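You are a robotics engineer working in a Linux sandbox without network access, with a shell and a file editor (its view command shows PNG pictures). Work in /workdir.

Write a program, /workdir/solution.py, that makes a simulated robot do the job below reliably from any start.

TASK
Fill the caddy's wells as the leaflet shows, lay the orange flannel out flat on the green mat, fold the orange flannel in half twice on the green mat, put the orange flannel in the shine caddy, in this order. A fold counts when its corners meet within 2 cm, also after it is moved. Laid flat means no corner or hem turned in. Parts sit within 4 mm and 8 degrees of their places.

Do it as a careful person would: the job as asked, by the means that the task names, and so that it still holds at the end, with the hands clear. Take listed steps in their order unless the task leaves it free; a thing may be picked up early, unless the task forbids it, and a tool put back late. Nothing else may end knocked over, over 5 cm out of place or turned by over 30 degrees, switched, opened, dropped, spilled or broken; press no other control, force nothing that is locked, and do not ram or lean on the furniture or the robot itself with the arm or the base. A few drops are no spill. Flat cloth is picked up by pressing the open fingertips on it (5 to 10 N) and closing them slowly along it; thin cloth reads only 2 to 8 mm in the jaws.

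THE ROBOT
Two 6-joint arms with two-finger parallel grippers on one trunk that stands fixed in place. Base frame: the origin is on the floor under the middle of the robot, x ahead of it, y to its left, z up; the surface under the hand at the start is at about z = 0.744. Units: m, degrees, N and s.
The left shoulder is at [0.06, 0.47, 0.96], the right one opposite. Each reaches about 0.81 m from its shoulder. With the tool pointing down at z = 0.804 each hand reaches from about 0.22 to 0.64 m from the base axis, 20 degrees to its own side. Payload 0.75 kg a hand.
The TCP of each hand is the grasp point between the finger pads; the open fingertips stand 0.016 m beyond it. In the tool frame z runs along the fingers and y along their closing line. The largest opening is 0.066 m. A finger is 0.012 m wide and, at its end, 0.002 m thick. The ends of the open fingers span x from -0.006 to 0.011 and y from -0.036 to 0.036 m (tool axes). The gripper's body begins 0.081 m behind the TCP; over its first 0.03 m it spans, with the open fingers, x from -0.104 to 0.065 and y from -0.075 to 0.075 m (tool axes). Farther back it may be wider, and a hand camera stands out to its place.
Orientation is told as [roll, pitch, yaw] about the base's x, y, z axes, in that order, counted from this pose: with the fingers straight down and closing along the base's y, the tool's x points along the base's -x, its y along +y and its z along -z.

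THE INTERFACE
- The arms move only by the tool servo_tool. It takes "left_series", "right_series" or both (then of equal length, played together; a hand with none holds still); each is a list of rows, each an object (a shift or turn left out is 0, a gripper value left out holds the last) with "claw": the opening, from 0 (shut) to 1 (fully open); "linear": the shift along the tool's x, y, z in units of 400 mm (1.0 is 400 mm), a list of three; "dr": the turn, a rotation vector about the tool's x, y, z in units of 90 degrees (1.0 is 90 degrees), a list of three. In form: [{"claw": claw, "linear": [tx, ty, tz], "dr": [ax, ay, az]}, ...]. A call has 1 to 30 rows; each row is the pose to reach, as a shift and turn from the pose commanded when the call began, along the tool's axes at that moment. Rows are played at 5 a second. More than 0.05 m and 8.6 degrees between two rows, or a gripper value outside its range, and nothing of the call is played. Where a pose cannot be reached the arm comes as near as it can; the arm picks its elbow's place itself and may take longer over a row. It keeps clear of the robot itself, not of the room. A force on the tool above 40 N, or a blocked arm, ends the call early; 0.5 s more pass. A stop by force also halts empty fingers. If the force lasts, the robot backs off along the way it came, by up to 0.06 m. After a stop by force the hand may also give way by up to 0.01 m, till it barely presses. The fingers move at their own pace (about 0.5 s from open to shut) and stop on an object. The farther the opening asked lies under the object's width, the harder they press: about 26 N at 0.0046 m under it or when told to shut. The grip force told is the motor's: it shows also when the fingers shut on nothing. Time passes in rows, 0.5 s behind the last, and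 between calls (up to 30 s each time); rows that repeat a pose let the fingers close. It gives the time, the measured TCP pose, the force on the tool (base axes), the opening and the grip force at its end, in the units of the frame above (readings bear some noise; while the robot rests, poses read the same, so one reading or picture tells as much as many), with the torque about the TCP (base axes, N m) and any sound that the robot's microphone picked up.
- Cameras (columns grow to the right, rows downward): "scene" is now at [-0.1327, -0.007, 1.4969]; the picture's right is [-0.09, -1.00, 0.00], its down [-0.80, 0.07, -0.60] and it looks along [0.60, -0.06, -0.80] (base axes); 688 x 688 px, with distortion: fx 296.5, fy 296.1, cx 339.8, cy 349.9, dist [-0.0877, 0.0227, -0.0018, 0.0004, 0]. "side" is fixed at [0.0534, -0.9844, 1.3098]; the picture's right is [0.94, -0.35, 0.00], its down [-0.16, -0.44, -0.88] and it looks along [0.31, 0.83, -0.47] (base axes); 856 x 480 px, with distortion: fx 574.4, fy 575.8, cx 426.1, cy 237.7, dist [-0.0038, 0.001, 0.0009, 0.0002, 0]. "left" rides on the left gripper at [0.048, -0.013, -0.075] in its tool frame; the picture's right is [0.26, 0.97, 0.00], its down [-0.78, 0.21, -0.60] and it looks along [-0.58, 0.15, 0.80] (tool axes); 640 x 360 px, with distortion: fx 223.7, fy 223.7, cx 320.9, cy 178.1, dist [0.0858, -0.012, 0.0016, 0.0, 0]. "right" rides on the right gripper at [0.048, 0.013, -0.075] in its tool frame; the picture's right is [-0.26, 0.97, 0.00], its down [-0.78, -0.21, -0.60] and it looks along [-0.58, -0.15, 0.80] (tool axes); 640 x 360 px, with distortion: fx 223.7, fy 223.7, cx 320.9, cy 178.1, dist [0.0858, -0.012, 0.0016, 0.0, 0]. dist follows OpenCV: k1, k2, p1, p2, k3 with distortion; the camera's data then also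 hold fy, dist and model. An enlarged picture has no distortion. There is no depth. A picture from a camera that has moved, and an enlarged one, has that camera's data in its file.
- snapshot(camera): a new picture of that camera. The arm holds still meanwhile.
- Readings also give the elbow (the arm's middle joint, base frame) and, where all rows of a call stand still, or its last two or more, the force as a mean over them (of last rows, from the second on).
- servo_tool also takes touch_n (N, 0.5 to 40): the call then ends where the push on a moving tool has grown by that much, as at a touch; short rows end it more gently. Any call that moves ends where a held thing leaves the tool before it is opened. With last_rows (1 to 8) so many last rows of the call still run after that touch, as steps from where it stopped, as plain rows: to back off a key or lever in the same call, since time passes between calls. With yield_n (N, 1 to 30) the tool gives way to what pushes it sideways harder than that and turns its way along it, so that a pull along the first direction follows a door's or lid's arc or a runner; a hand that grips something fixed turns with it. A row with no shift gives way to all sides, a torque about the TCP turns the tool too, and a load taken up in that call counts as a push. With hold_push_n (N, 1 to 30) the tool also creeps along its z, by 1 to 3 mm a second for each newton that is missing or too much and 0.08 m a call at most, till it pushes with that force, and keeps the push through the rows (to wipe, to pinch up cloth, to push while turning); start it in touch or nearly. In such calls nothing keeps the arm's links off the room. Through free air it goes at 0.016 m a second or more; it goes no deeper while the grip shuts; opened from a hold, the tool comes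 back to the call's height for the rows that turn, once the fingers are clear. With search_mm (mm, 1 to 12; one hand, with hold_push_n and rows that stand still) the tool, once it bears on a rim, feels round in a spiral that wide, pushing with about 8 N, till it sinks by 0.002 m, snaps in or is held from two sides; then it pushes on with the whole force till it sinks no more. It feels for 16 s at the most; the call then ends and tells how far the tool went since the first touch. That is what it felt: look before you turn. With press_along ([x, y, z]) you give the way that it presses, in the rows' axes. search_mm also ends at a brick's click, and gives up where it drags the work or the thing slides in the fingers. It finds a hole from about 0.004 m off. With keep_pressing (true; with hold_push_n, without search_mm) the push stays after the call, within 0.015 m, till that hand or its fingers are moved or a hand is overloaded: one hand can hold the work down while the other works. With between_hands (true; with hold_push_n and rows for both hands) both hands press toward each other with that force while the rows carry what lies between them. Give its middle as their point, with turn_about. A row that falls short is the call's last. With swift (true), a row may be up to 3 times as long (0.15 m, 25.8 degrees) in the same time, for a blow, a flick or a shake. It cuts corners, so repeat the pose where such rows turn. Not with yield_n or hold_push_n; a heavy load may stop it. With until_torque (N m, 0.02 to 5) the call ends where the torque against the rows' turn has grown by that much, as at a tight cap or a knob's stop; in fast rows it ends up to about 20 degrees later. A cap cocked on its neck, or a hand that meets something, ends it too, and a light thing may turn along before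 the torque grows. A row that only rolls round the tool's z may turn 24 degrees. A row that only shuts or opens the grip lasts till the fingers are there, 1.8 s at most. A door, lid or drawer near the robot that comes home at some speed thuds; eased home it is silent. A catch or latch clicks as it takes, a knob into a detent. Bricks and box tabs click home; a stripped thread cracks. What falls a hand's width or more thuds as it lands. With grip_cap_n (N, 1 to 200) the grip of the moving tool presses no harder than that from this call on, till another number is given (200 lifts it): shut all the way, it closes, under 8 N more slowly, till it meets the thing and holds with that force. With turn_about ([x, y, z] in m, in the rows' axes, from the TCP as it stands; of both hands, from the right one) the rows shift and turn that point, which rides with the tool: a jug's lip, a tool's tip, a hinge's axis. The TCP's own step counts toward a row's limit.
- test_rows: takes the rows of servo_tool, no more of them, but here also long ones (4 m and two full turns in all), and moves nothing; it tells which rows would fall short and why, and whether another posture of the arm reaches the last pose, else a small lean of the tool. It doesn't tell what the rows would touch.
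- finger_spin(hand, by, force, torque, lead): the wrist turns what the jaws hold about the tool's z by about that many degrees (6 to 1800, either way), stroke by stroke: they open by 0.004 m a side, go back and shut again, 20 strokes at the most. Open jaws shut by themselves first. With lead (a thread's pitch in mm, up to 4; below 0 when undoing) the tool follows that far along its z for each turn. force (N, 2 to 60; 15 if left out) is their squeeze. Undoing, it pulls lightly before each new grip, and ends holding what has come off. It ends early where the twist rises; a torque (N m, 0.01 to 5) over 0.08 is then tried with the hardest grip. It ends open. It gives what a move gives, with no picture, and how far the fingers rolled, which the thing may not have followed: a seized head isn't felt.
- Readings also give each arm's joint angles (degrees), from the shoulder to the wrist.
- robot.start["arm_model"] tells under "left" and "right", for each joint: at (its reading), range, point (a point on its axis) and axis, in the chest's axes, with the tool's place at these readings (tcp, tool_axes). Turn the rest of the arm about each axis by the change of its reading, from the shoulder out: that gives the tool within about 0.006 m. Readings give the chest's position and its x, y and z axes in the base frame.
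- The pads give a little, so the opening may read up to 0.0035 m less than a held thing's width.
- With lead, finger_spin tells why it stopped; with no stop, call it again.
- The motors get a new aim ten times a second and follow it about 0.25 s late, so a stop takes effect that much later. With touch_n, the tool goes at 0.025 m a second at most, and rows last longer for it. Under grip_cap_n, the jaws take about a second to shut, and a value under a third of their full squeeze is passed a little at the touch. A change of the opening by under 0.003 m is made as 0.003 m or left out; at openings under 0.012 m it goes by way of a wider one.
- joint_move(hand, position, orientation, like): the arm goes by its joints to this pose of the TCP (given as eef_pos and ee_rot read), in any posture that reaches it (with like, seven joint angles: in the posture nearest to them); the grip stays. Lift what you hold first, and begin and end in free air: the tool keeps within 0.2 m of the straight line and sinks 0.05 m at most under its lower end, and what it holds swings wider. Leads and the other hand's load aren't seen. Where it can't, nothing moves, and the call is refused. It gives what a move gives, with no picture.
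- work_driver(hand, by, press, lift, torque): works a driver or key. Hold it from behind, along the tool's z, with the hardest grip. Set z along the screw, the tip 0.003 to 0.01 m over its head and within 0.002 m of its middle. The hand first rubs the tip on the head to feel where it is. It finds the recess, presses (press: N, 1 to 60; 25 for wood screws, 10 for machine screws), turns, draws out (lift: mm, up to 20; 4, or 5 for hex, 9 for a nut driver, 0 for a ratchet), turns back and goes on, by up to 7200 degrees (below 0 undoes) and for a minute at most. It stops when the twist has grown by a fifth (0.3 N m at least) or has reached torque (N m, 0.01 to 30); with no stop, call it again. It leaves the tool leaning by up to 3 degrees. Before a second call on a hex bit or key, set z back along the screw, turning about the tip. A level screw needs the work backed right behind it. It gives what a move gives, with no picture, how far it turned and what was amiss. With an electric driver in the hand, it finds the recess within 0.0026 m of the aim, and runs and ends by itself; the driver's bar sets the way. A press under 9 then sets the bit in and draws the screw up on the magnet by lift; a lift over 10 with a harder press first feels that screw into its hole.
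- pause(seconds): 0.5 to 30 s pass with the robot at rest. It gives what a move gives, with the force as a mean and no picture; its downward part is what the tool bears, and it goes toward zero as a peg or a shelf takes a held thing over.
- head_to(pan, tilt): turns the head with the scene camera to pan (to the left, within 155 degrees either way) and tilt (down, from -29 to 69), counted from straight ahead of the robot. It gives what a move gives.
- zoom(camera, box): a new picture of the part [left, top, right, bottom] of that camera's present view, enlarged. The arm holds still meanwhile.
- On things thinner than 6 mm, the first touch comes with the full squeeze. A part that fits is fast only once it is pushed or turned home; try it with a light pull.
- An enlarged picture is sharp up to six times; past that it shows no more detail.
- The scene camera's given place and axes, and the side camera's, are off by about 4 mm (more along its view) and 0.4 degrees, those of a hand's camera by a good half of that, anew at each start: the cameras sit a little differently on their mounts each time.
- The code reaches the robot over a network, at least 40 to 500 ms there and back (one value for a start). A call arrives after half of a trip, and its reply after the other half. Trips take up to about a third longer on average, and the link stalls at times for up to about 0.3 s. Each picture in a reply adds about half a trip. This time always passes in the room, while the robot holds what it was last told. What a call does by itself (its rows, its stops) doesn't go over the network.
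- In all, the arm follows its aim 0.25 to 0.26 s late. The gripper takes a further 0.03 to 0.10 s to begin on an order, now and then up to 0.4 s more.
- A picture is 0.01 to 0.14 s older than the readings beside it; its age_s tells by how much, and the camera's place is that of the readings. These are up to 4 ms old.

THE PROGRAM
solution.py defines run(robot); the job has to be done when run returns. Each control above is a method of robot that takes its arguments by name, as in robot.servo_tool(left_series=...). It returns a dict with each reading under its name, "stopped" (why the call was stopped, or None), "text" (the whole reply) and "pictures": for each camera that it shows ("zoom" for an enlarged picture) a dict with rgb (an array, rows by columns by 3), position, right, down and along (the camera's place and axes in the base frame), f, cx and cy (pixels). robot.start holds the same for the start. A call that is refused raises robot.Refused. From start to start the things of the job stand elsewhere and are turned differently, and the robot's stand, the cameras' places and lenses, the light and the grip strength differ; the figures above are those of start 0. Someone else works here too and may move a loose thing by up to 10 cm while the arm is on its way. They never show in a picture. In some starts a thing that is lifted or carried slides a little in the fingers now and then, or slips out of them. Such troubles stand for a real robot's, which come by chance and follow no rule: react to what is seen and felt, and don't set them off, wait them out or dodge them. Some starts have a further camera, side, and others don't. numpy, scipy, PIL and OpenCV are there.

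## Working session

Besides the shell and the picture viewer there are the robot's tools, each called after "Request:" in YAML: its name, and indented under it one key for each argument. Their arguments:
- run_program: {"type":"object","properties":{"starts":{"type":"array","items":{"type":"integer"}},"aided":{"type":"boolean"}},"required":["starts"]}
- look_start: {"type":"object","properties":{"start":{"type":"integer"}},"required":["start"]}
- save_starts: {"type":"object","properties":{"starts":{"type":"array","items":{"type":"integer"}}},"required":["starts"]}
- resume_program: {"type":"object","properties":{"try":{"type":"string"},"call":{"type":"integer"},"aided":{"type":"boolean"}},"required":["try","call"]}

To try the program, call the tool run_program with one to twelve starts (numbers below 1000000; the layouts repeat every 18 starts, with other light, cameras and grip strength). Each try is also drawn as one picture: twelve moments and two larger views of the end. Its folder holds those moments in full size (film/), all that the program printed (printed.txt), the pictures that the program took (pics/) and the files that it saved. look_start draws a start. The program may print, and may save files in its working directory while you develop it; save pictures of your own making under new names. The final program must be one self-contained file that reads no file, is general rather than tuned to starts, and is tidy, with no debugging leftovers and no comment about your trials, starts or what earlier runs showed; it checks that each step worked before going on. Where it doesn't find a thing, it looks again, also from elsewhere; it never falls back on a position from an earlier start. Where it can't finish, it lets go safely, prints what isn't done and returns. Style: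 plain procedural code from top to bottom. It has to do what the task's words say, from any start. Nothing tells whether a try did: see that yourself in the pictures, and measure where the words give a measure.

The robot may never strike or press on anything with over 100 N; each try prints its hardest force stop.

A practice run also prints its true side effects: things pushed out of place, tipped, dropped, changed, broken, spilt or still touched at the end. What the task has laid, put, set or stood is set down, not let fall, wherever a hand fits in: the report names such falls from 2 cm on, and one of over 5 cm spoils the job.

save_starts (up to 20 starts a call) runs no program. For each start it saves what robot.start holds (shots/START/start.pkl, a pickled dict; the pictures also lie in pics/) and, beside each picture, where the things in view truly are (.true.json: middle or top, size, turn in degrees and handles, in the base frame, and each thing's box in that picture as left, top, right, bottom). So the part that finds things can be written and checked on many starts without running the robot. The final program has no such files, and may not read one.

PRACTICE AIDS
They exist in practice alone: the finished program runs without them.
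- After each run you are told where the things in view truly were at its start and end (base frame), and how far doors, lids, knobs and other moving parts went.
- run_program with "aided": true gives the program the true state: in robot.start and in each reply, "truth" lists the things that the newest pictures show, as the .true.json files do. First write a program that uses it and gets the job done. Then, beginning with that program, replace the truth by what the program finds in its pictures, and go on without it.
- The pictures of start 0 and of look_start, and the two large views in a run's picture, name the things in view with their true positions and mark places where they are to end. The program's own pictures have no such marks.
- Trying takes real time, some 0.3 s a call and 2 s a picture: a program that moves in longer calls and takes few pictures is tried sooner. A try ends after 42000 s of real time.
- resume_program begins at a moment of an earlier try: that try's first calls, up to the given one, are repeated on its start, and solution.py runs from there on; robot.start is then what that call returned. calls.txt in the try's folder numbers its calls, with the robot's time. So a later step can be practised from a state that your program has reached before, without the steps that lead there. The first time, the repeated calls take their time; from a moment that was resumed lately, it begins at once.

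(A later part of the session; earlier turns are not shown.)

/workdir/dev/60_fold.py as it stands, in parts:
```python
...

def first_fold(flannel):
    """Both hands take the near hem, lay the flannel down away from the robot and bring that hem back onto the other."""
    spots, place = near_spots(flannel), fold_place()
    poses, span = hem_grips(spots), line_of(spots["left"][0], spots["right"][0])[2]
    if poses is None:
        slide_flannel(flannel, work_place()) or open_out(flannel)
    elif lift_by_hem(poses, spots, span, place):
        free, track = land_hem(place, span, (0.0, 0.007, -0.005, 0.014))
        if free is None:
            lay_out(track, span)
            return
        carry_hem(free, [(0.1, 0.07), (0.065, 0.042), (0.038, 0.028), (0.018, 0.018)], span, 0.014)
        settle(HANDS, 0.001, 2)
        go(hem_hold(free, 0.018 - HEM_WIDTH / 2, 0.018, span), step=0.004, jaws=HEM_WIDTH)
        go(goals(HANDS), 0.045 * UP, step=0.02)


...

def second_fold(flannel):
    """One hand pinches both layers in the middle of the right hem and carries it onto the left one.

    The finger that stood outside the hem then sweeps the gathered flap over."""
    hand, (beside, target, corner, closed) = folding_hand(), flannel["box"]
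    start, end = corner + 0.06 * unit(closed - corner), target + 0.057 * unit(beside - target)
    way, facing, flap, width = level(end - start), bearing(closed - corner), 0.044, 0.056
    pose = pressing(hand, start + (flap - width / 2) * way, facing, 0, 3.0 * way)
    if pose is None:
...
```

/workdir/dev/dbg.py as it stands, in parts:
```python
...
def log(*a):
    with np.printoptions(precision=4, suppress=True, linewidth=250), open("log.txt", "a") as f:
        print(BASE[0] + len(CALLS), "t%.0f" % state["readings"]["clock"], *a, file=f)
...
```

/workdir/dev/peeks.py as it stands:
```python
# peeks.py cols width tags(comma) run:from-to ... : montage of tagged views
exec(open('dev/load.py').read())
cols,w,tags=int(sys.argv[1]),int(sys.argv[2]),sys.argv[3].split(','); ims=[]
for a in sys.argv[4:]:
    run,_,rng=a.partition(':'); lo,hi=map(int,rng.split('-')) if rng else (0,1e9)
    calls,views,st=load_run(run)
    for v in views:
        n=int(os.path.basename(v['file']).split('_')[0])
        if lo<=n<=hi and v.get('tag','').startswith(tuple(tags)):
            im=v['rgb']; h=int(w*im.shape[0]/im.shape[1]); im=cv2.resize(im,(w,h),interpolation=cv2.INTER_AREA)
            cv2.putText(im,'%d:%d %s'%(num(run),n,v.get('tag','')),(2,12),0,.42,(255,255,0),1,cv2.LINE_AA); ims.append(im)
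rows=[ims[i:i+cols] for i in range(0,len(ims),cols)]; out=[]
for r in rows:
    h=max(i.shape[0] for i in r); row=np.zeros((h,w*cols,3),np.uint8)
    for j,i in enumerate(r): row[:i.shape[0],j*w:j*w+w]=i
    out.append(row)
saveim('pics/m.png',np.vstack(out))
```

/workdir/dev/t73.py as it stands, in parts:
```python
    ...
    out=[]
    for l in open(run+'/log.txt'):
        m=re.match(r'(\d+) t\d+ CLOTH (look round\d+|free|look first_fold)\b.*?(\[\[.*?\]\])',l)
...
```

Request:
run_program:
  starts: [3,5,7,9,11,12,14,19,22,26,31,35]
  aided: true

```text
start 3: the program ran to its end; ended at 628 s after 424 calls; force stops 0; side effects: none; picture: runs/101_start3/film.png
truly, at the start (base frame, m): wax tin middle [0.38, 0.354, 0.753], turned -11.0 degrees; dauber middle [0.336, 0.139, 0.779], turned -23.0 degrees; cream jar middle [0.301, 0.279, 0.764], turned 109.0 degrees; edge dye bottle middle [0.296, 0.374, 0.777], turned -120.0 degrees; orange flannel middle [0.579, 0.285, 0.755], its own corners [[0.613, 0.268, 0.741], [0.58, 0.194, 0.741], [0.61, 0.187, 0.741], [0.486, 0.32, 0.741]], 35% lying open; green mat top [0.445, -0.085, 0.744], turned -90.0 degrees; caddy top [0.475, -0.41, 0.746], turned -90.0 degrees; steel shank middle [0.38, 0.523, 0.76], turned 0.0 degrees; heel dowel middle [0.473, 0.525, 0.769], turned 0.0 degrees; heel dowel middle [0.518, 0.525, 0.769], turned 0.0 degrees; rubber top piece middle [0.344, 0.585, 0.762], turned 0.0 degrees; cork filler middle [0.447, 0.586, 0.76], turned 0.0 degrees; toe plate middle [0.541, 0.585, 0.761], turned 0.0 degrees
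truly, at the end (base frame, m): wax tin middle [0.328, -0.324, 0.759], turned -84.0 degrees; dauber middle [0.327, -0.389, 0.785], turned -32.0 degrees; cream jar middle [0.327, -0.446, 0.77], turned -45.0 degrees; edge dye bottle middle [0.327, -0.502, 0.783], turned 73.0 degrees; orange flannel middle [0.475, -0.411, 0.75], its own corners [[0.467, -0.317, 0.749], [0.469, -0.32, 0.761], [0.463, -0.325, 0.761], [0.467, -0.318, 0.748]], 26% lying open; green mat top [0.445, -0.085, 0.744], turned -90.0 degrees; caddy top [0.471, -0.409, 0.746], turned -90.0 degrees; rubber top piece middle [0.344, 0.585, 0.762], turned 0.0 degrees; dark heel lift middle [0.344, 0.673, 0.761], turned 0.0 degrees; steel shank middle [0.38, 0.523, 0.76], turned 0.0 degrees; cork filler middle [0.447, 0.586, 0.76], turned 0.0 degrees; dark heel lift middle [0.444, 0.673, 0.761], turned 0.0 degrees; parts board middle [0.445, 0.665, 0.756], turned -90.0 degrees; heel dowel middle [0.473, 0.525, 0.769], turned 0.0 degrees; leather sole middle [0.445, 0.773, 0.768], turned 0.0 degrees; heel dowel middle [0.518, 0.525, 0.769], turned 0.0 degrees

start 5: the program ran to its end; ended at 601 s after 402 calls; force stops 0; side effects: none; picture: runs/101_start5/film.png
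truly, at the start (base frame, m): wax tin middle [0.352, 0.513, 0.753], turned 90.0 degrees; dauber middle [0.337, 0.302, 0.779], turned -141.0 degrees; cream jar middle [0.345, 0.402, 0.764], turned -33.0 degrees; edge dye bottle middle [0.435, 0.313, 0.777], turned 137.0 degrees; orange flannel middle [0.593, 0.403, 0.756], its own corners [[0.616, 0.38, 0.741], [0.583, 0.298, 0.741], [0.624, 0.305, 0.742], [0.514, 0.458, 0.741]], 32% lying open; green mat top [0.445, 0.065, 0.744], turned -90.0 degrees; caddy top [0.475, -0.26, 0.746], turned -90.0 degrees; shine caddy middle [0.435, -0.26, 0.756], turned -90.0 degrees; steel shank middle [0.38, 0.673, 0.76], turned 0.0 degrees; heel dowel middle [0.473, 0.675, 0.769], turned 0.0 degrees; heel dowel middle [0.518, 0.675, 0.769], turned 0.0 degrees
truly, at the end (base frame, m): wax tin middle [0.331, -0.177, 0.759], turned 9.0 degrees; dauber middle [0.331, -0.242, 0.785], turned -162.0 degrees; cream jar middle [0.331, -0.298, 0.77], turned -80.0 degrees; edge dye bottle middle [0.33, -0.357, 0.783], turned 119.0 degrees; orange flannel middle [0.476, -0.263, 0.75], its own corners [[0.483, -0.17, 0.753], [0.483, -0.174, 0.758], [0.476, -0.177, 0.761], [0.477, -0.168, 0.747]], 27% lying open; green mat top [0.445, 0.065, 0.744], turned -90.0 degrees; caddy top [0.474, -0.261, 0.746], turned -90.0 degrees; steel shank middle [0.38, 0.673, 0.76], turned 0.0 degrees; rubber top piece middle [0.344, 0.735, 0.762], turned 0.0 degrees; heel dowel middle [0.473, 0.675, 0.769], turned 0.0 degrees; cork filler middle [0.447, 0.736, 0.76], turned 0.0 degrees; dark heel lift middle [0.344, 0.823, 0.761], turned 0.0 degrees; toe half middle [0.478, -0.698, 0.761], turned 0.0 degrees; heel dowel middle [0.518, 0.675, 0.769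], turned 0.0 degrees; toe half middle [0.477, -0.782, 0.761], turned 0.0 degrees; dark heel lift middle [0.444, 0.823, 0.761], turned 0.0 degrees

start 7: the program ran to its end; ended at 670 s after 444 calls; force stops 0; side effects: none; picture: runs/101_start7/film.png
truly, at the start (base frame, m): wax tin middle [0.327, 0.327, 0.753], turned 171.0 degrees; dauber middle [0.307, 0.157, 0.779], turned -72.0 degrees; cream jar middle [0.402, 0.125, 0.764], turned -127.0 degrees; edge dye bottle middle [0.305, 0.067, 0.777], turned -38.0 degrees; orange flannel middle [0.548, 0.2, 0.755], its own corners [[0.584, 0.195, 0.741], [0.605, 0.104, 0.741], [0.622, 0.14, 0.743], [0.471, 0.199, 0.741]], 32% lying open; green mat top [0.445, -0.135, 0.744], turned -90.0 degrees; caddy top [0.475, -0.46, 0.746], turned -90.0 degrees; shine caddy middle [0.435, -0.46, 0.756], turned -90.0 degrees; leaflet middle [0.724, -0.276, 0.873], turned -93.0 degrees
truly, at the end (base frame, m): wax tin middle [0.327, -0.378, 0.759], turned 98.0 degrees; dauber middle [0.328, -0.441, 0.785], turned -77.0 degrees; cream jar middle [0.327, -0.497, 0.77], turned 88.0 degrees; edge dye bottle middle [0.327, -0.556, 0.783], turned -169.0 degrees; orange flannel middle [0.479, -0.466, 0.752], its own corners [[0.47, -0.374, 0.749], [0.467, -0.38, 0.763], [0.481, -0.372, 0.751], [0.468, -0.376, 0.751]], 25% lying open; green mat top [0.445, -0.135, 0.744], turned -90.0 degrees; caddy top [0.471, -0.46, 0.746], turned -90.0 degrees; dark heel lift middle [0.344, 0.623, 0.761], turned 0.0 degrees; rubber top piece middle [0.344, 0.535, 0.762], turned 0.0 degrees; dark heel lift middle [0.444, 0.623, 0.761], turned 0.0 degrees; steel shank middle [0.38, 0.473, 0.76], turned 0.0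 degrees; cork filler middle [0.447, 0.536, 0.76], turned 0.0 degrees; leather sole middle [0.445, 0.723, 0.768], turned 0.0 degrees; parts board middle [0.445, 0.615, 0.756], turned -90.0 degrees; heel dowel middle [0.473, 0.475, 0.769], turned 0.0 degrees; shine caddy middle [0.431, -0.46, 0.756], turned -90.0 degrees

start 9: the program ran to its end; ended at 652 s after 411 calls; force stops 0; side effects: none; picture: runs/101_start9/film.png
truly, at the start (base frame, m): wax tin middle [0.348, 0.399, 0.753], turned 103.0 degrees; dauber middle [0.3, 0.301, 0.779], turned 110.0 degrees; cream jar middle [0.374, 0.479, 0.764], turned -29.0 degrees; edge dye bottle middle [0.424, 0.316, 0.777], turned 65.0 degrees; orange flannel middle [0.589, 0.411, 0.756], its own corners [[0.614, 0.402, 0.741], [0.597, 0.319, 0.741], [0.643, 0.329, 0.742], [0.491, 0.436, 0.741]], 34% lying open; green mat top [0.445, 0.065, 0.744], turned -90.0 degrees; caddy top [0.475, -0.26, 0.746], turned -90.0 degrees; shine caddy middle [0.435, -0.26, 0.756], turned -90.0 degrees; steel shank middle [0.38, 0.673, 0.76], turned 0.0 degrees; heel dowel middle [0.473, 0.675, 0.769], turned 0.0 degrees; heel dowel middle [0.518, 0.675, 0.769], turned 0.0 degrees; rubber top piece middle [0.344, 0.735, 0.762], turned 0.0 degrees
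truly, at the end (base frame, m): wax tin middle [0.332, -0.173, 0.759], turned 5.0 degrees; dauber middle [0.332, -0.237, 0.785], turned 94.0 degrees; cream jar middle [0.331, -0.295, 0.77], turned -92.0 degrees; edge dye bottle middle [0.331, -0.352, 0.783], turned 48.0 degrees; orange flannel middle [0.462, -0.269, 0.751], its own corners [[0.422, -0.187, 0.747], [0.428, -0.192, 0.758], [0.432, -0.179, 0.764], [0.446, -0.191, 0.759]], 25% lying open; green mat top [0.445, 0.065, 0.744], turned -90.0 degrees; caddy top [0.475, -0.259, 0.746], turned -90.0 degrees; steel shank middle [0.38, 0.673, 0.76], turned 0.0 degrees; rubber top piece middle [0.344, 0.735, 0.762], turned 0.0 degrees; heel dowel middle [0.473, 0.675, 0.769], turned 0.0 degrees; cork filler middle [0.447, 0.736, 0.76], turned 0.0 degrees; dark heel lift middle [0.344, 0.823, 0.761], turned 0.0 degrees; toe half middle [0.478, -0.698, 0.761], turned 0.0 degrees; heel dowel middle [0.518, 0.675, 0.769], turned 0.0 degrees; toe half middle [0.477, -0.782, 0.761], turned 0.0 degrees; dark heel lift middle [0.444, 0.823, 0.761], turned 0.0 degrees

start 11: the program ran to its end; ended at 610 s after 417 calls; force stops 0; side effects: none; picture: runs/101_start11/film.png
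truly, at the start (base frame, m): wax tin middle [0.306, 0.321, 0.753], turned -24.0 degrees; dauber middle [0.272, 0.21, 0.779], turned -115.0 degrees; cream jar middle [0.415, 0.285, 0.764], turned -65.0 degrees; edge dye bottle middle [0.326, 0.234, 0.777], turned -170.0 degrees; orange flannel middle [0.534, 0.423, 0.756], its own corners [[0.554, 0.404, 0.741], [0.522, 0.324, 0.761], [0.565, 0.345, 0.751], [0.458, 0.468, 0.741]], 29% lying open; green mat top [0.445, 0.015, 0.744], turned -90.0 degrees; caddy top [0.475, -0.31, 0.746], turned -90.0 degrees; steel shank middle [0.38, 0.623, 0.76], turned 0.0 degrees
truly, at the end (base frame, m): wax tin middle [0.328, -0.225, 0.759], turned -81.0 degrees; dauber middle [0.326, -0.289, 0.785], turned -33.0 degrees; cream jar middle [0.325, -0.345, 0.77], turned -85.0 degrees; edge dye bottle middle [0.324, -0.403, 0.783], turned -174.0 degrees; orange flannel middle [0.47, -0.308, 0.751], its own corners [[0.463, -0.218, 0.747], [0.471, -0.217, 0.76], [0.489, -0.213, 0.754], [0.463, -0.218, 0.749]], 27% lying open; green mat top [0.445, 0.015, 0.744], turned -90.0 degrees; caddy top [0.469, -0.311, 0.746], turned -91.0 degrees; rubber top piece middle [0.344, 0.685, 0.762], turned 0.0 degrees; steel shank middle [0.38, 0.623, 0.76], turned 0.0 degrees; dark heel lift middle [0.344, 0.773, 0.761], turned 0.0 degrees; cork filler middle [0.447, 0.686, 0.76], turned 0.0 degrees; heel dowel middle [0.473, 0.625, 0.769], turned 0.0 degrees; heel dowel middle [0.518, 0.625, 0.769], turned 0.0 degrees; dark heel lift middle [0.444, 0.773, 0.761], turned 0.0 degrees; toe half middle [0.478, -0.748, 0.761], turned 0.0 degrees; parts board middle [0.445, 0.765, 0.756], turned -90.0 degrees

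start 12: the program ran to its end; ended at 781 s after 454 calls; force stops 0; side effects: none; picture: runs/101_start12/film.png
truly, at the start (base frame, m): wax tin middle [0.24, 0.217, 0.753], turned 143.0 degrees; dauber middle [0.265, 0.424, 0.779], turned 169.0 degrees; cream jar middle [0.317, 0.267, 0.764], turned -90.0 degrees; edge dye bottle middle [0.333, 0.174, 0.777], turned -100.0 degrees; orange flannel middle [0.496, 0.279, 0.756], its own corners [[0.525, 0.268, 0.741], [0.498, 0.177, 0.741], [0.547, 0.194, 0.744], [0.43, 0.31, 0.741]], 29% lying open; green mat top [0.395, -0.085, 0.744], turned -90.0 degrees; caddy top [0.425, -0.41, 0.746], turned -90.0 degrees; steel shank middle [0.33, 0.523, 0.76], turned 0.0 degrees; heel dowel middle [0.423, 0.525, 0.769], turned 0.0 degrees; heel dowel middle [0.468, 0.525, 0.769], turned 0.0 degrees; cork filler middle [0.397, 0.586, 0.76], turned 0.0 degrees; rubber top piece middle [0.294, 0.585, 0.762], turned 0.0 degrees
truly, at the end (base frame, m): wax tin middle [0.262, -0.327, 0.759], turned 18.0 degrees; dauber middle [0.264, -0.392, 0.785], turned 130.0 degrees; cream jar middle [0.263, -0.449, 0.77], turned 111.0 degrees; edge dye bottle middle [0.263, -0.507, 0.783], turned 129.0 degrees; orange flannel middle [0.412, -0.411, 0.751], its own corners [[0.403, -0.315, 0.757], [0.403, -0.314, 0.75], [0.411, -0.331, 0.765], [0.413, -0.325, 0.761]], 27% lying open; green mat top [0.395, -0.085, 0.744], turned -90.0 degrees; caddy top [0.406, -0.41, 0.746], turned -89.0 degrees; rubber top piece middle [0.294, 0.585, 0.762], turned 0.0 degrees; dark heel lift middle [0.294, 0.673, 0.761], turned 0.0 degrees; dark heel lift middle [0.394, 0.673, 0.761], turned 0.0 degrees; cork filler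 middle [0.397, 0.586, 0.76], turned 0.0 degrees; steel shank middle [0.33, 0.523, 0.76], turned 0.0 degrees; parts board middle [0.395, 0.665, 0.756], turned -90.0 degrees; heel dowel middle [0.423, 0.525, 0.769], turned 0.0 degrees; leather sole middle [0.395, 0.773, 0.768], turned 0.0 degrees; heel dowel middle [0.468, 0.525, 0.769], turned 0.0 degrees

start 14: the program ran to its end; ended at 733 s after 468 calls; force stops 0; side effects: none; picture: runs/101_start14/film.png
truly, at the start (base frame, m): wax tin middle [0.238, 0.553, 0.753], turned 164.0 degrees; dauber middle [0.225, 0.315, 0.779], turned -136.0 degrees; cream jar middle [0.325, 0.525, 0.764], turned -42.0 degrees; edge dye bottle middle [0.285, 0.388, 0.777], turned -92.0 degrees; orange flannel middle [0.476, 0.44, 0.755], its own corners [[0.515, 0.427, 0.741], [0.477, 0.344, 0.741], [0.482, 0.336, 0.743], [0.403, 0.479, 0.742]], 37% lying open; green mat top [0.345, 0.065, 0.744], turned -90.0 degrees; caddy top [0.375, -0.26, 0.746], turned -90.0 degrees; shine caddy middle [0.335, -0.26, 0.756], turned -90.0 degrees; leaflet middle [0.627, -0.01, 0.873], turned -94.0 degrees; heel dowel middle [0.372, 0.675, 0.769], turned 0.0 degrees; heel dowel middle [0.417, 0.675, 0.769], turned 0.0 degrees; steel shank middle [0.28, 0.673, 0.76], turned 0.0 degrees; cork filler middle [0.347, 0.736, 0.76], turned 0.0 degrees
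truly, at the end (base frame, m): wax tin middle [0.232, -0.179, 0.759], turned 11.0 degrees; dauber middle [0.23, -0.242, 0.785], turned 50.0 degrees; cream jar middle [0.23, -0.3, 0.77], turned 129.0 degrees; edge dye bottle middle [0.23, -0.358, 0.783], turned -70.0 degrees; orange flannel middle [0.37, -0.27, 0.751], its own corners [[0.364, -0.177, 0.75], [0.338, -0.19, 0.762], [0.361, -0.176, 0.758], [0.372, -0.198, 0.749]], 26% lying open; green mat top [0.345, 0.065, 0.744], turned -90.0 degrees; caddy top [0.374, -0.261, 0.746], turned -90.0 degrees; steel shank middle [0.28, 0.673, 0.76], turned 0.0 degrees; heel dowel middle [0.372, 0.675, 0.769], turned 0.0 degrees; rubber top piece middle [0.244, 0.735, 0.762], turned 0.0 degrees; toe half middle [0.378, -0.698, 0.761], turned 0.0 degrees; heel dowel middle [0.417, 0.675, 0.769], turned 0.0 degrees; cork filler middle [0.347, 0.736, 0.76], turned 0.0 degrees; toe half middle [0.378, -0.782, 0.761], turned 0.0 degrees; toe plate middle [0.441, 0.735, 0.761], turned 0.0 degrees; dark heel lift middle [0.244, 0.823, 0.761], turned 0.0 degrees

start 19: the program ran to its end; ended at 658 s after 412 calls; force stops 0; side effects: none; picture: runs/101_start19/film.png
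truly, at the start (base frame, m): wax tin middle [0.344, 0.299, 0.753], turned -88.0 degrees; dauber middle [0.312, 0.089, 0.779], turned -42.0 degrees; cream jar middle [0.4, 0.086, 0.764], turned -93.0 degrees; edge dye bottle middle [0.374, 0.156, 0.777], turned -101.0 degrees; orange flannel middle [0.636, 0.19, 0.753], its own corners [[0.668, 0.173, 0.741], [0.637, 0.086, 0.741], [0.622, 0.079, 0.749], [0.544, 0.26, 0.741]], 37% lying open; green mat top [0.495, -0.135, 0.744], turned -90.0 degrees; caddy top [0.525, -0.46, 0.746], turned -90.0 degrees; steel shank middle [0.43, 0.473, 0.76], turned 0.0 degrees
truly, at the end (base frame, m): wax tin middle [0.38, -0.377, 0.759], turned -160.0 degrees; dauber middle [0.378, -0.441, 0.785], turned -166.0 degrees; cream jar middle [0.377, -0.497, 0.77], turned 122.0 degrees; edge dye bottle middle [0.376, -0.555, 0.783], turned 124.0 degrees; orange flannel middle [0.528, -0.459, 0.751], its own corners [[0.519, -0.365, 0.755], [0.523, -0.37, 0.762], [0.528, -0.377, 0.755], [0.514, -0.365, 0.747]], 26% lying open; green mat top [0.495, -0.135, 0.744], turned -90.0 degrees; caddy top [0.522, -0.463, 0.746], turned -91.0 degrees; dark heel lift middle [0.394, 0.623, 0.761], turned 0.0 degrees; rubber top piece middle [0.394, 0.535, 0.762], turned 0.0 degrees; steel shank middle [0.43, 0.473, 0.76], turned 0.0 degrees; dark heel lift middle [0.494, 0.623, 0.761], turned 0.0 degrees; leather sole middle [0.495, 0.723, 0.768], turned 0.0 degrees; cork filler middle [0.497, 0.536, 0.76], turned 0.0 degrees; parts board middle [0.495, 0.615, 0.756], turned -90.0 degrees; shine caddy middle [0.482, -0.462, 0.756], turned -91.0 degrees; heel dowel middle [0.523, 0.475, 0.769], turned 0.0 degrees

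start 22: the program ran to its end; ended at 627 s after 416 calls; force stops 0; side effects: none; picture: runs/101_start22/film.png
truly, at the start (base frame, m): wax tin middle [0.343, 0.172, 0.753], turned 34.0 degrees; dauber middle [0.35, 0.304, 0.779], turned 171.0 degrees; cream jar middle [0.47, 0.357, 0.764], turned -118.0 degrees; edge dye bottle middle [0.453, 0.156, 0.777], turned -59.0 degrees; orange flannel middle [0.635, 0.193, 0.757], its own corners [[0.657, 0.172, 0.741], [0.649, 0.104, 0.758], [0.65, 0.091, 0.761], [0.579, 0.271, 0.741]], 29% lying open; green mat top [0.495, -0.135, 0.744], turned -90.0 degrees; caddy top [0.525, -0.46, 0.746], turned -90.0 degrees; steel shank middle [0.43, 0.473, 0.76], turned 0.0 degrees; heel dowel middle [0.522, 0.475, 0.769], turned 0.0 degrees; heel dowel middle [0.567, 0.475, 0.769], turned 0.0 degrees; rubber top piece middle [0.394, 0.535, 0.762], turned 0.0 degrees; cork filler middle [0.497, 0.536, 0.76], turned 0.0 degrees
truly, at the end (base frame, m): wax tin middle [0.381, -0.376, 0.759], turned -18.0 degrees; dauber middle [0.378, -0.434, 0.787], turned 41.0 degrees; cream jar middle [0.381, -0.498, 0.77], turned 70.0 degrees; edge dye bottle middle [0.381, -0.554, 0.783], turned 167.0 degrees; orange flannel middle [0.521, -0.469, 0.75], its own corners [[0.498, -0.379, 0.751], [0.488, -0.395, 0.766], [0.489, -0.38, 0.756], [0.497, -0.38, 0.758]], 26% lying open; green mat top [0.495, -0.135, 0.744], turned -90.0 degrees; caddy top [0.525, -0.46, 0.746], turned -90.0 degrees; dark heel lift middle [0.394, 0.623, 0.761], turned 0.0 degrees; rubber top piece middle [0.394, 0.535, 0.762], turned 0.0 degrees; steel shank middle [0.43, 0.473, 0.76], turned 0.0 degrees; dark heel lift middle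 [0.494, 0.623, 0.761], turned 0.0 degrees; cork filler middle [0.497, 0.536, 0.76], turned 0.0 degrees; leather sole middle [0.495, 0.723, 0.768], turned 0.0 degrees; parts board middle [0.495, 0.615, 0.756], turned -90.0 degrees; shine caddy middle [0.485, -0.46, 0.756], turned -90.0 degrees; heel dowel middle [0.522, 0.475, 0.769], turned 0.0 degrees

start 26: the program ran to its end; ended at 604 s after 415 calls; force stops 0; side effects: none; picture: runs/101_start26/film.png
truly, at the start (base frame, m): wax tin middle [0.316, 0.468, 0.753], turned -174.0 degrees; dauber middle [0.309, 0.185, 0.779], turned -164.0 degrees; cream jar middle [0.394, 0.195, 0.764], turned 44.0 degrees; edge dye bottle middle [0.406, 0.272, 0.777], turned 138.0 degrees; orange flannel middle [0.556, 0.331, 0.755], its own corners [[0.589, 0.317, 0.741], [0.557, 0.23, 0.743], [0.543, 0.22, 0.741], [0.475, 0.381, 0.741]], 39% lying open; green mat top [0.445, -0.035, 0.744], turned -90.0 degrees; caddy top [0.475, -0.36, 0.746], turned -90.0 degrees
truly, at the end (base frame, m): wax tin middle [0.333, -0.288, 0.759], turned 98.0 degrees; dauber middle [0.33, -0.35, 0.785], turned -176.0 degrees; cream jar middle [0.33, -0.407, 0.77], turned -91.0 degrees; edge dye bottle middle [0.33, -0.465, 0.783], turned -20.0 degrees; orange flannel middle [0.474, -0.367, 0.75], its own corners [[0.472, -0.272, 0.757], [0.482, -0.277, 0.755], [0.479, -0.282, 0.759], [0.466, -0.271, 0.747]], 28% lying open; green mat top [0.445, -0.035, 0.744], turned -90.0 degrees; caddy top [0.474, -0.371, 0.746], turned -90.0 degrees; rubber top piece middle [0.344, 0.635, 0.762], turned 0.0 degrees; steel shank middle [0.38, 0.573, 0.76], turned 0.0 degrees; dark heel lift middle [0.344, 0.723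, 0.761], turned 0.0 degrees; cork filler middle [0.447, 0.636, 0.76], turned 0.0 degrees; heel dowel middle [0.472, 0.575, 0.769], turned 0.0 degrees; dark heel lift middle [0.444, 0.723, 0.761], turned 0.0 degrees; parts board middle [0.445, 0.715, 0.756], turned -90.0 degrees; heel dowel middle [0.517, 0.575, 0.769], turned 0.0 degrees; leather sole middle [0.445, 0.823, 0.768], turned 0.0 degrees

start 31: the program ran to its end; ended at 740 s after 476 calls; force stops 0; side effects: none; picture: runs/101_start31/film.png
truly, at the start (base frame, m): wax tin middle [0.392, 0.175, 0.753], turned -165.0 degrees; dauber middle [0.297, 0.221, 0.779], turned -165.0 degrees; cream jar middle [0.405, 0.387, 0.764], turned 174.0 degrees; edge dye bottle middle [0.305, 0.151, 0.777], turned 132.0 degrees; orange flannel middle [0.583, 0.25, 0.759], its own corners [[0.606, 0.224, 0.741], [0.567, 0.163, 0.763], [0.607, 0.157, 0.741], [0.512, 0.289, 0.741]], 28% lying open; green mat top [0.445, -0.085, 0.744], turned -90.0 degrees; caddy top [0.475, -0.41, 0.746], turned -90.0 degrees; heel dowel middle [0.472, 0.525, 0.769], turned 0.0 degrees; heel dowel middle [0.517, 0.525, 0.769], turned 0.0 degrees; steel shank middle [0.38, 0.523, 0.76], turned 0.0 degrees; cork filler middle [0.447, 0.586, 0.76], turned 0.0 degrees; rubber top piece middle [0.344, 0.585, 0.762], turned 0.0 degrees; toe plate middle [0.541, 0.585, 0.761], turned 0.0 degrees; shine caddy middle [0.435, -0.41, 0.756], turned -90.0 degrees
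truly, at the end (base frame, m): wax tin middle [0.331, -0.327, 0.759], turned 99.0 degrees; dauber middle [0.329, -0.391, 0.785], turned -164.0 degrees; cream jar middle [0.33, -0.446, 0.77], turned -1.0 degrees; edge dye bottle middle [0.329, -0.505, 0.783], turned -8.0 degrees; orange flannel middle [0.468, -0.408, 0.751], its own corners [[0.444, -0.313, 0.748], [0.45, -0.318, 0.747], [0.457, -0.329, 0.756], [0.456, -0.323, 0.766]], 27% lying open; green mat top [0.445, -0.085, 0.744], turned -90.0 degrees; caddy top [0.473, -0.41, 0.746], turned -90.0 degrees; rubber top piece middle [0.344, 0.585, 0.762], turned 0.0 degrees; dark heel lift middle [0.344, 0.673, 0.761], turned 0.0 degrees; steel shank middle [0.38, 0.523, 0.76], turned 0.0 degrees; cork filler middle [0.447, 0.586, 0.76], turned 0.0 degrees; dark heel lift middle [0.444, 0.673, 0.761], turned 0.0 degrees; parts board middle [0.445, 0.665, 0.756], turned -90.0 degrees; heel dowel middle [0.472, 0.525, 0.769], turned 0.0 degrees; leather sole middle [0.445, 0.773, 0.768], turned 0.0 degrees; heel dowel middle [0.517, 0.525, 0.769], turned 0.0 degrees

start 35: the program ran to its end; ended at 758 s after 536 calls; force stops 0; side effects: none; picture: runs/101_start35/film.png
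truly, at the start (base frame, m): wax tin middle [0.442, 0.344, 0.753], turned -144.0 degrees; dauber middle [0.472, 0.154, 0.779], turned -143.0 degrees; cream jar middle [0.358, 0.198, 0.764], turned -116.0 degrees; edge dye bottle middle [0.357, 0.264, 0.777], turned 8.0 degrees; orange flannel middle [0.558, 0.2, 0.756], its own corners [[0.594, 0.169, 0.741], [0.555, 0.093, 0.741], [0.59, 0.123, 0.757], [0.467, 0.304, 0.741]], 32% lying open; green mat top [0.495, -0.135, 0.744], turned -90.0 degrees; caddy top [0.525, -0.46, 0.746], turned -90.0 degrees; steel shank middle [0.43, 0.473, 0.76], turned 0.0 degrees; heel dowel middle [0.523, 0.475, 0.769], turned 0.0 degrees; heel dowel middle [0.568, 0.475, 0.769], turned 0.0 degrees; rubber top piece middle [0.394, 0.535, 0.762], turned 0.0 degrees; cork filler middle [0.497, 0.536, 0.76], turned 0.0 degrees
truly, at the end (base frame, m): wax tin middle [0.38, -0.377, 0.759], turned 136.0 degrees; dauber middle [0.379, -0.439, 0.785], turned 74.0 degrees; cream jar middle [0.379, -0.496, 0.77], turned 123.0 degrees; edge dye bottle middle [0.379, -0.555, 0.783], turned -138.0 degrees; orange flannel middle [0.47, -0.047, 0.75], its own corners [[0.358, 0.054, 0.754], [0.377, 0.038, 0.753], [0.477, -0.165, 0.759], [0.61, 0.02, 0.759]], 57% lying open; green mat top [0.495, -0.135, 0.744], turned -90.0 degrees; caddy top [0.524, -0.46, 0.746], turned -90.0 degrees; dark heel lift middle [0.394, 0.623, 0.761], turned 0.0 degrees; rubber top piece middle [0.394, 0.535, 0.762], turned 0.0 degrees; steel shank middle [0.43, 0.473, 0.76], turned 0.0 degrees; dark heel lift middle [0.494, 0.623, 0.761], turned 0.0 degrees; leather sole middle [0.495, 0.723, 0.768], turned 0.0 degrees; cork filler middle [0.497, 0.536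, 0.76], turned 0.0 degrees; parts board middle [0.495, 0.615, 0.756], turned -90.0 degrees; shine caddy middle [0.484, -0.46, 0.756], turned -90.0 degrees; heel dowel middle [0.523, 0.475, 0.769], turned 0.0 degrees
```

```bash
cd /workdir && cat > dev/t77.py <<'EOF'
# t77.py runs... : one line per run: fold 1 pairs, fold 2 measures, corner spread per stage
import sys,re,ast,numpy as np
for run in sys.argv[1:]:
    out=[]; rounds=0; last=''
    for l in open(run+'/log.txt'):
        if 'VARIANT' in l: out.append(l.split()[-1])
        if 'CLOTH look round' in l: rounds+=1
        m=re.search(r'THICK (\S+) covered (\S+)',l)
        if m: out.append('th%.1f%s'%(1000*float(m[1]),'!' if float(m[2])>.3 else ''))
        m=re.search(r'STRIPE (\S+)',l)
        if m: out.append('s'+m[1])
        if 'Error' in l or 'Trouble:' in l: out.append(l.strip()[-50:])
        m=re.match(r'(\d+) t\d+ CLOTH (look (first_fold|ironed|patted|stow|second_fold|crimped)|end)\b.*?(\[\[.*?\]\])',l)
        if not m: continue
        c=np.array(ast.literal_eval(m.group(4)))*1000
        d=np.linalg.norm(c[:,None]-c[None],axis=2); dxy=np.linalg.norm((c[:,None]-c[None])[...,:2],axis=2)
        tag=m.group(2).replace('look ','')
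        if rounds: out.append('R%d'%rounds); rounds=0
        if tag=='first_fold':
            o=np.argsort(-c[:,1]); out.append('F1 %.0f/%.0f'%(d[o[0],o[1]],d[o[2],o[3]]))
        else:
            out.append('%s %.0f(%.0f)'%({'second_fold':'F2'}.get(tag,tag[:2]),d.max(),dxy.max()))
            if tag in('crimped','ironed','second_fold'): c=c[np.argsort(c[:,2])]; last=' '.join('(%.0f %.0f %.0f)'%tuple(p) for p in c-np.r_[c[0,:2],744])
    print(run.split('start')[-1].rjust(3),' '.join(out),'|',last)
EOF
python3 dev/t77.py runs/101_start{3,5,7,9,11,12,14,19,22,26,31,35}; python3 dev/peeks.py 6 300 "look first_fold,s up,look opened,look second_fold,look crimped" runs/101_start{9,11,14,22,31}
```

```text
  3 ab R3 F1 5/6 th6.7 s75 s67 F2 26(12) cr 17(9) cr 15(8) st 15(9) pa 15(9) en 15(9) | (0 0 1) (8 -2 1) (3 -2 13) (2 -6 14)
  5 ab R5 F1 9/19 th4.1 s73 s66 F2 23(14) cr 18(14) cr 17(15) st 16(11) pa 17(10) en 17(10) | (0 0 1) (4 3 5) (4 -1 10) (-3 -10 14)
  7 ab R5 F1 7/15 th3.5 s82 s66 F2 30(21) cr 22(14) cr 20(17) st 21(17) pa 20(16) en 20(16) | (0 0 2) (-5 9 3) (-3 -4 3) (-12 -6 14)
  9 ab R4 F1 17/4 th3.8 s64 s65 F2 29(21) cr 22(20) cr 32(31) st 31(25) st 31(25) pa 27(24) en 27(24) | (0 0 1) (8 -9 9) (30 8 10) (1 12 12)
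 11 ab R4 F1 10/18 th2.9 s71 s66 F2 29(28) cr 29(29) cr 28(28) st 26(25) st 26(25) pa 27(26) en 27(26) | (0 0 1) (-1 -1 2) (9 25 3) (-2 14 11)
 12 ab R4 F1 13/5 th5.5 s75 s66 F2 31(17) cr 20(13) cr 19(15) st 25(20) pa 24(19) en 24(19) | (0 0 1) (-5 -1 7) (3 -1 15) (9 -6 17)
 14 ab R5 F1 11/17 th8.8! F2 274(274) th3.5 s72 s69 F2 47(30) cr 38(31) cr 38(37) st 40(35) pa 37(35) en 37(35) | (0 0 3) (22 -15 3) (-3 -2 4) (-14 -23 12)
 19 ab R4 F1 18/8 th4.5 s73 s65 F2 28(20) cr 25(22) cr 26(22) st 21(18) st 21(18) pa 20(18) en 20(18) | (0 0 1) (-12 19 11) (5 14 12) (-5 18 19)
 22 ab R4 F1 16/11 th4.4 s76 s68 F2 30(20) cr 26(20) cr 24(19) st 25(19) pa 24(19) en 24(19) | (0 0 4) (-10 -5 7) (-1 -3 10) (-6 -18 18)
 26 ab R3 F1 26/11 th7.5 s79 s64 F2 28(20) cr 25(22) cr 24(22) st 23(18) st 23(18) pa 21(17) en 21(17) | (0 0 1) (-6 21 8) (-13 16 9) (-5 20 14)
 31 ab R4 F1 22/8 th9.0! F2 274(274) th3.4 s73 s67 F2 37(22) cr 26(16) cr 24(15) st 27(22) pa 24(21) en 24(21) | (0 0 1) (12 -2 1) (12 -2 18) (13 -8 19)
 35 ab R3 F1 258/254 F1 246/255 F1 246/255 th2.6 s76 s61 F2 254(254) F2 254(254) cr 254(254) cr 254(254) st 254(254) st 254(254) st 254(254) st 254(254) st 254(254) pa 254(254) en 254(254) | (0 0 9) (-19 16 10) (100 -203 15) (233 -18 15)
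```

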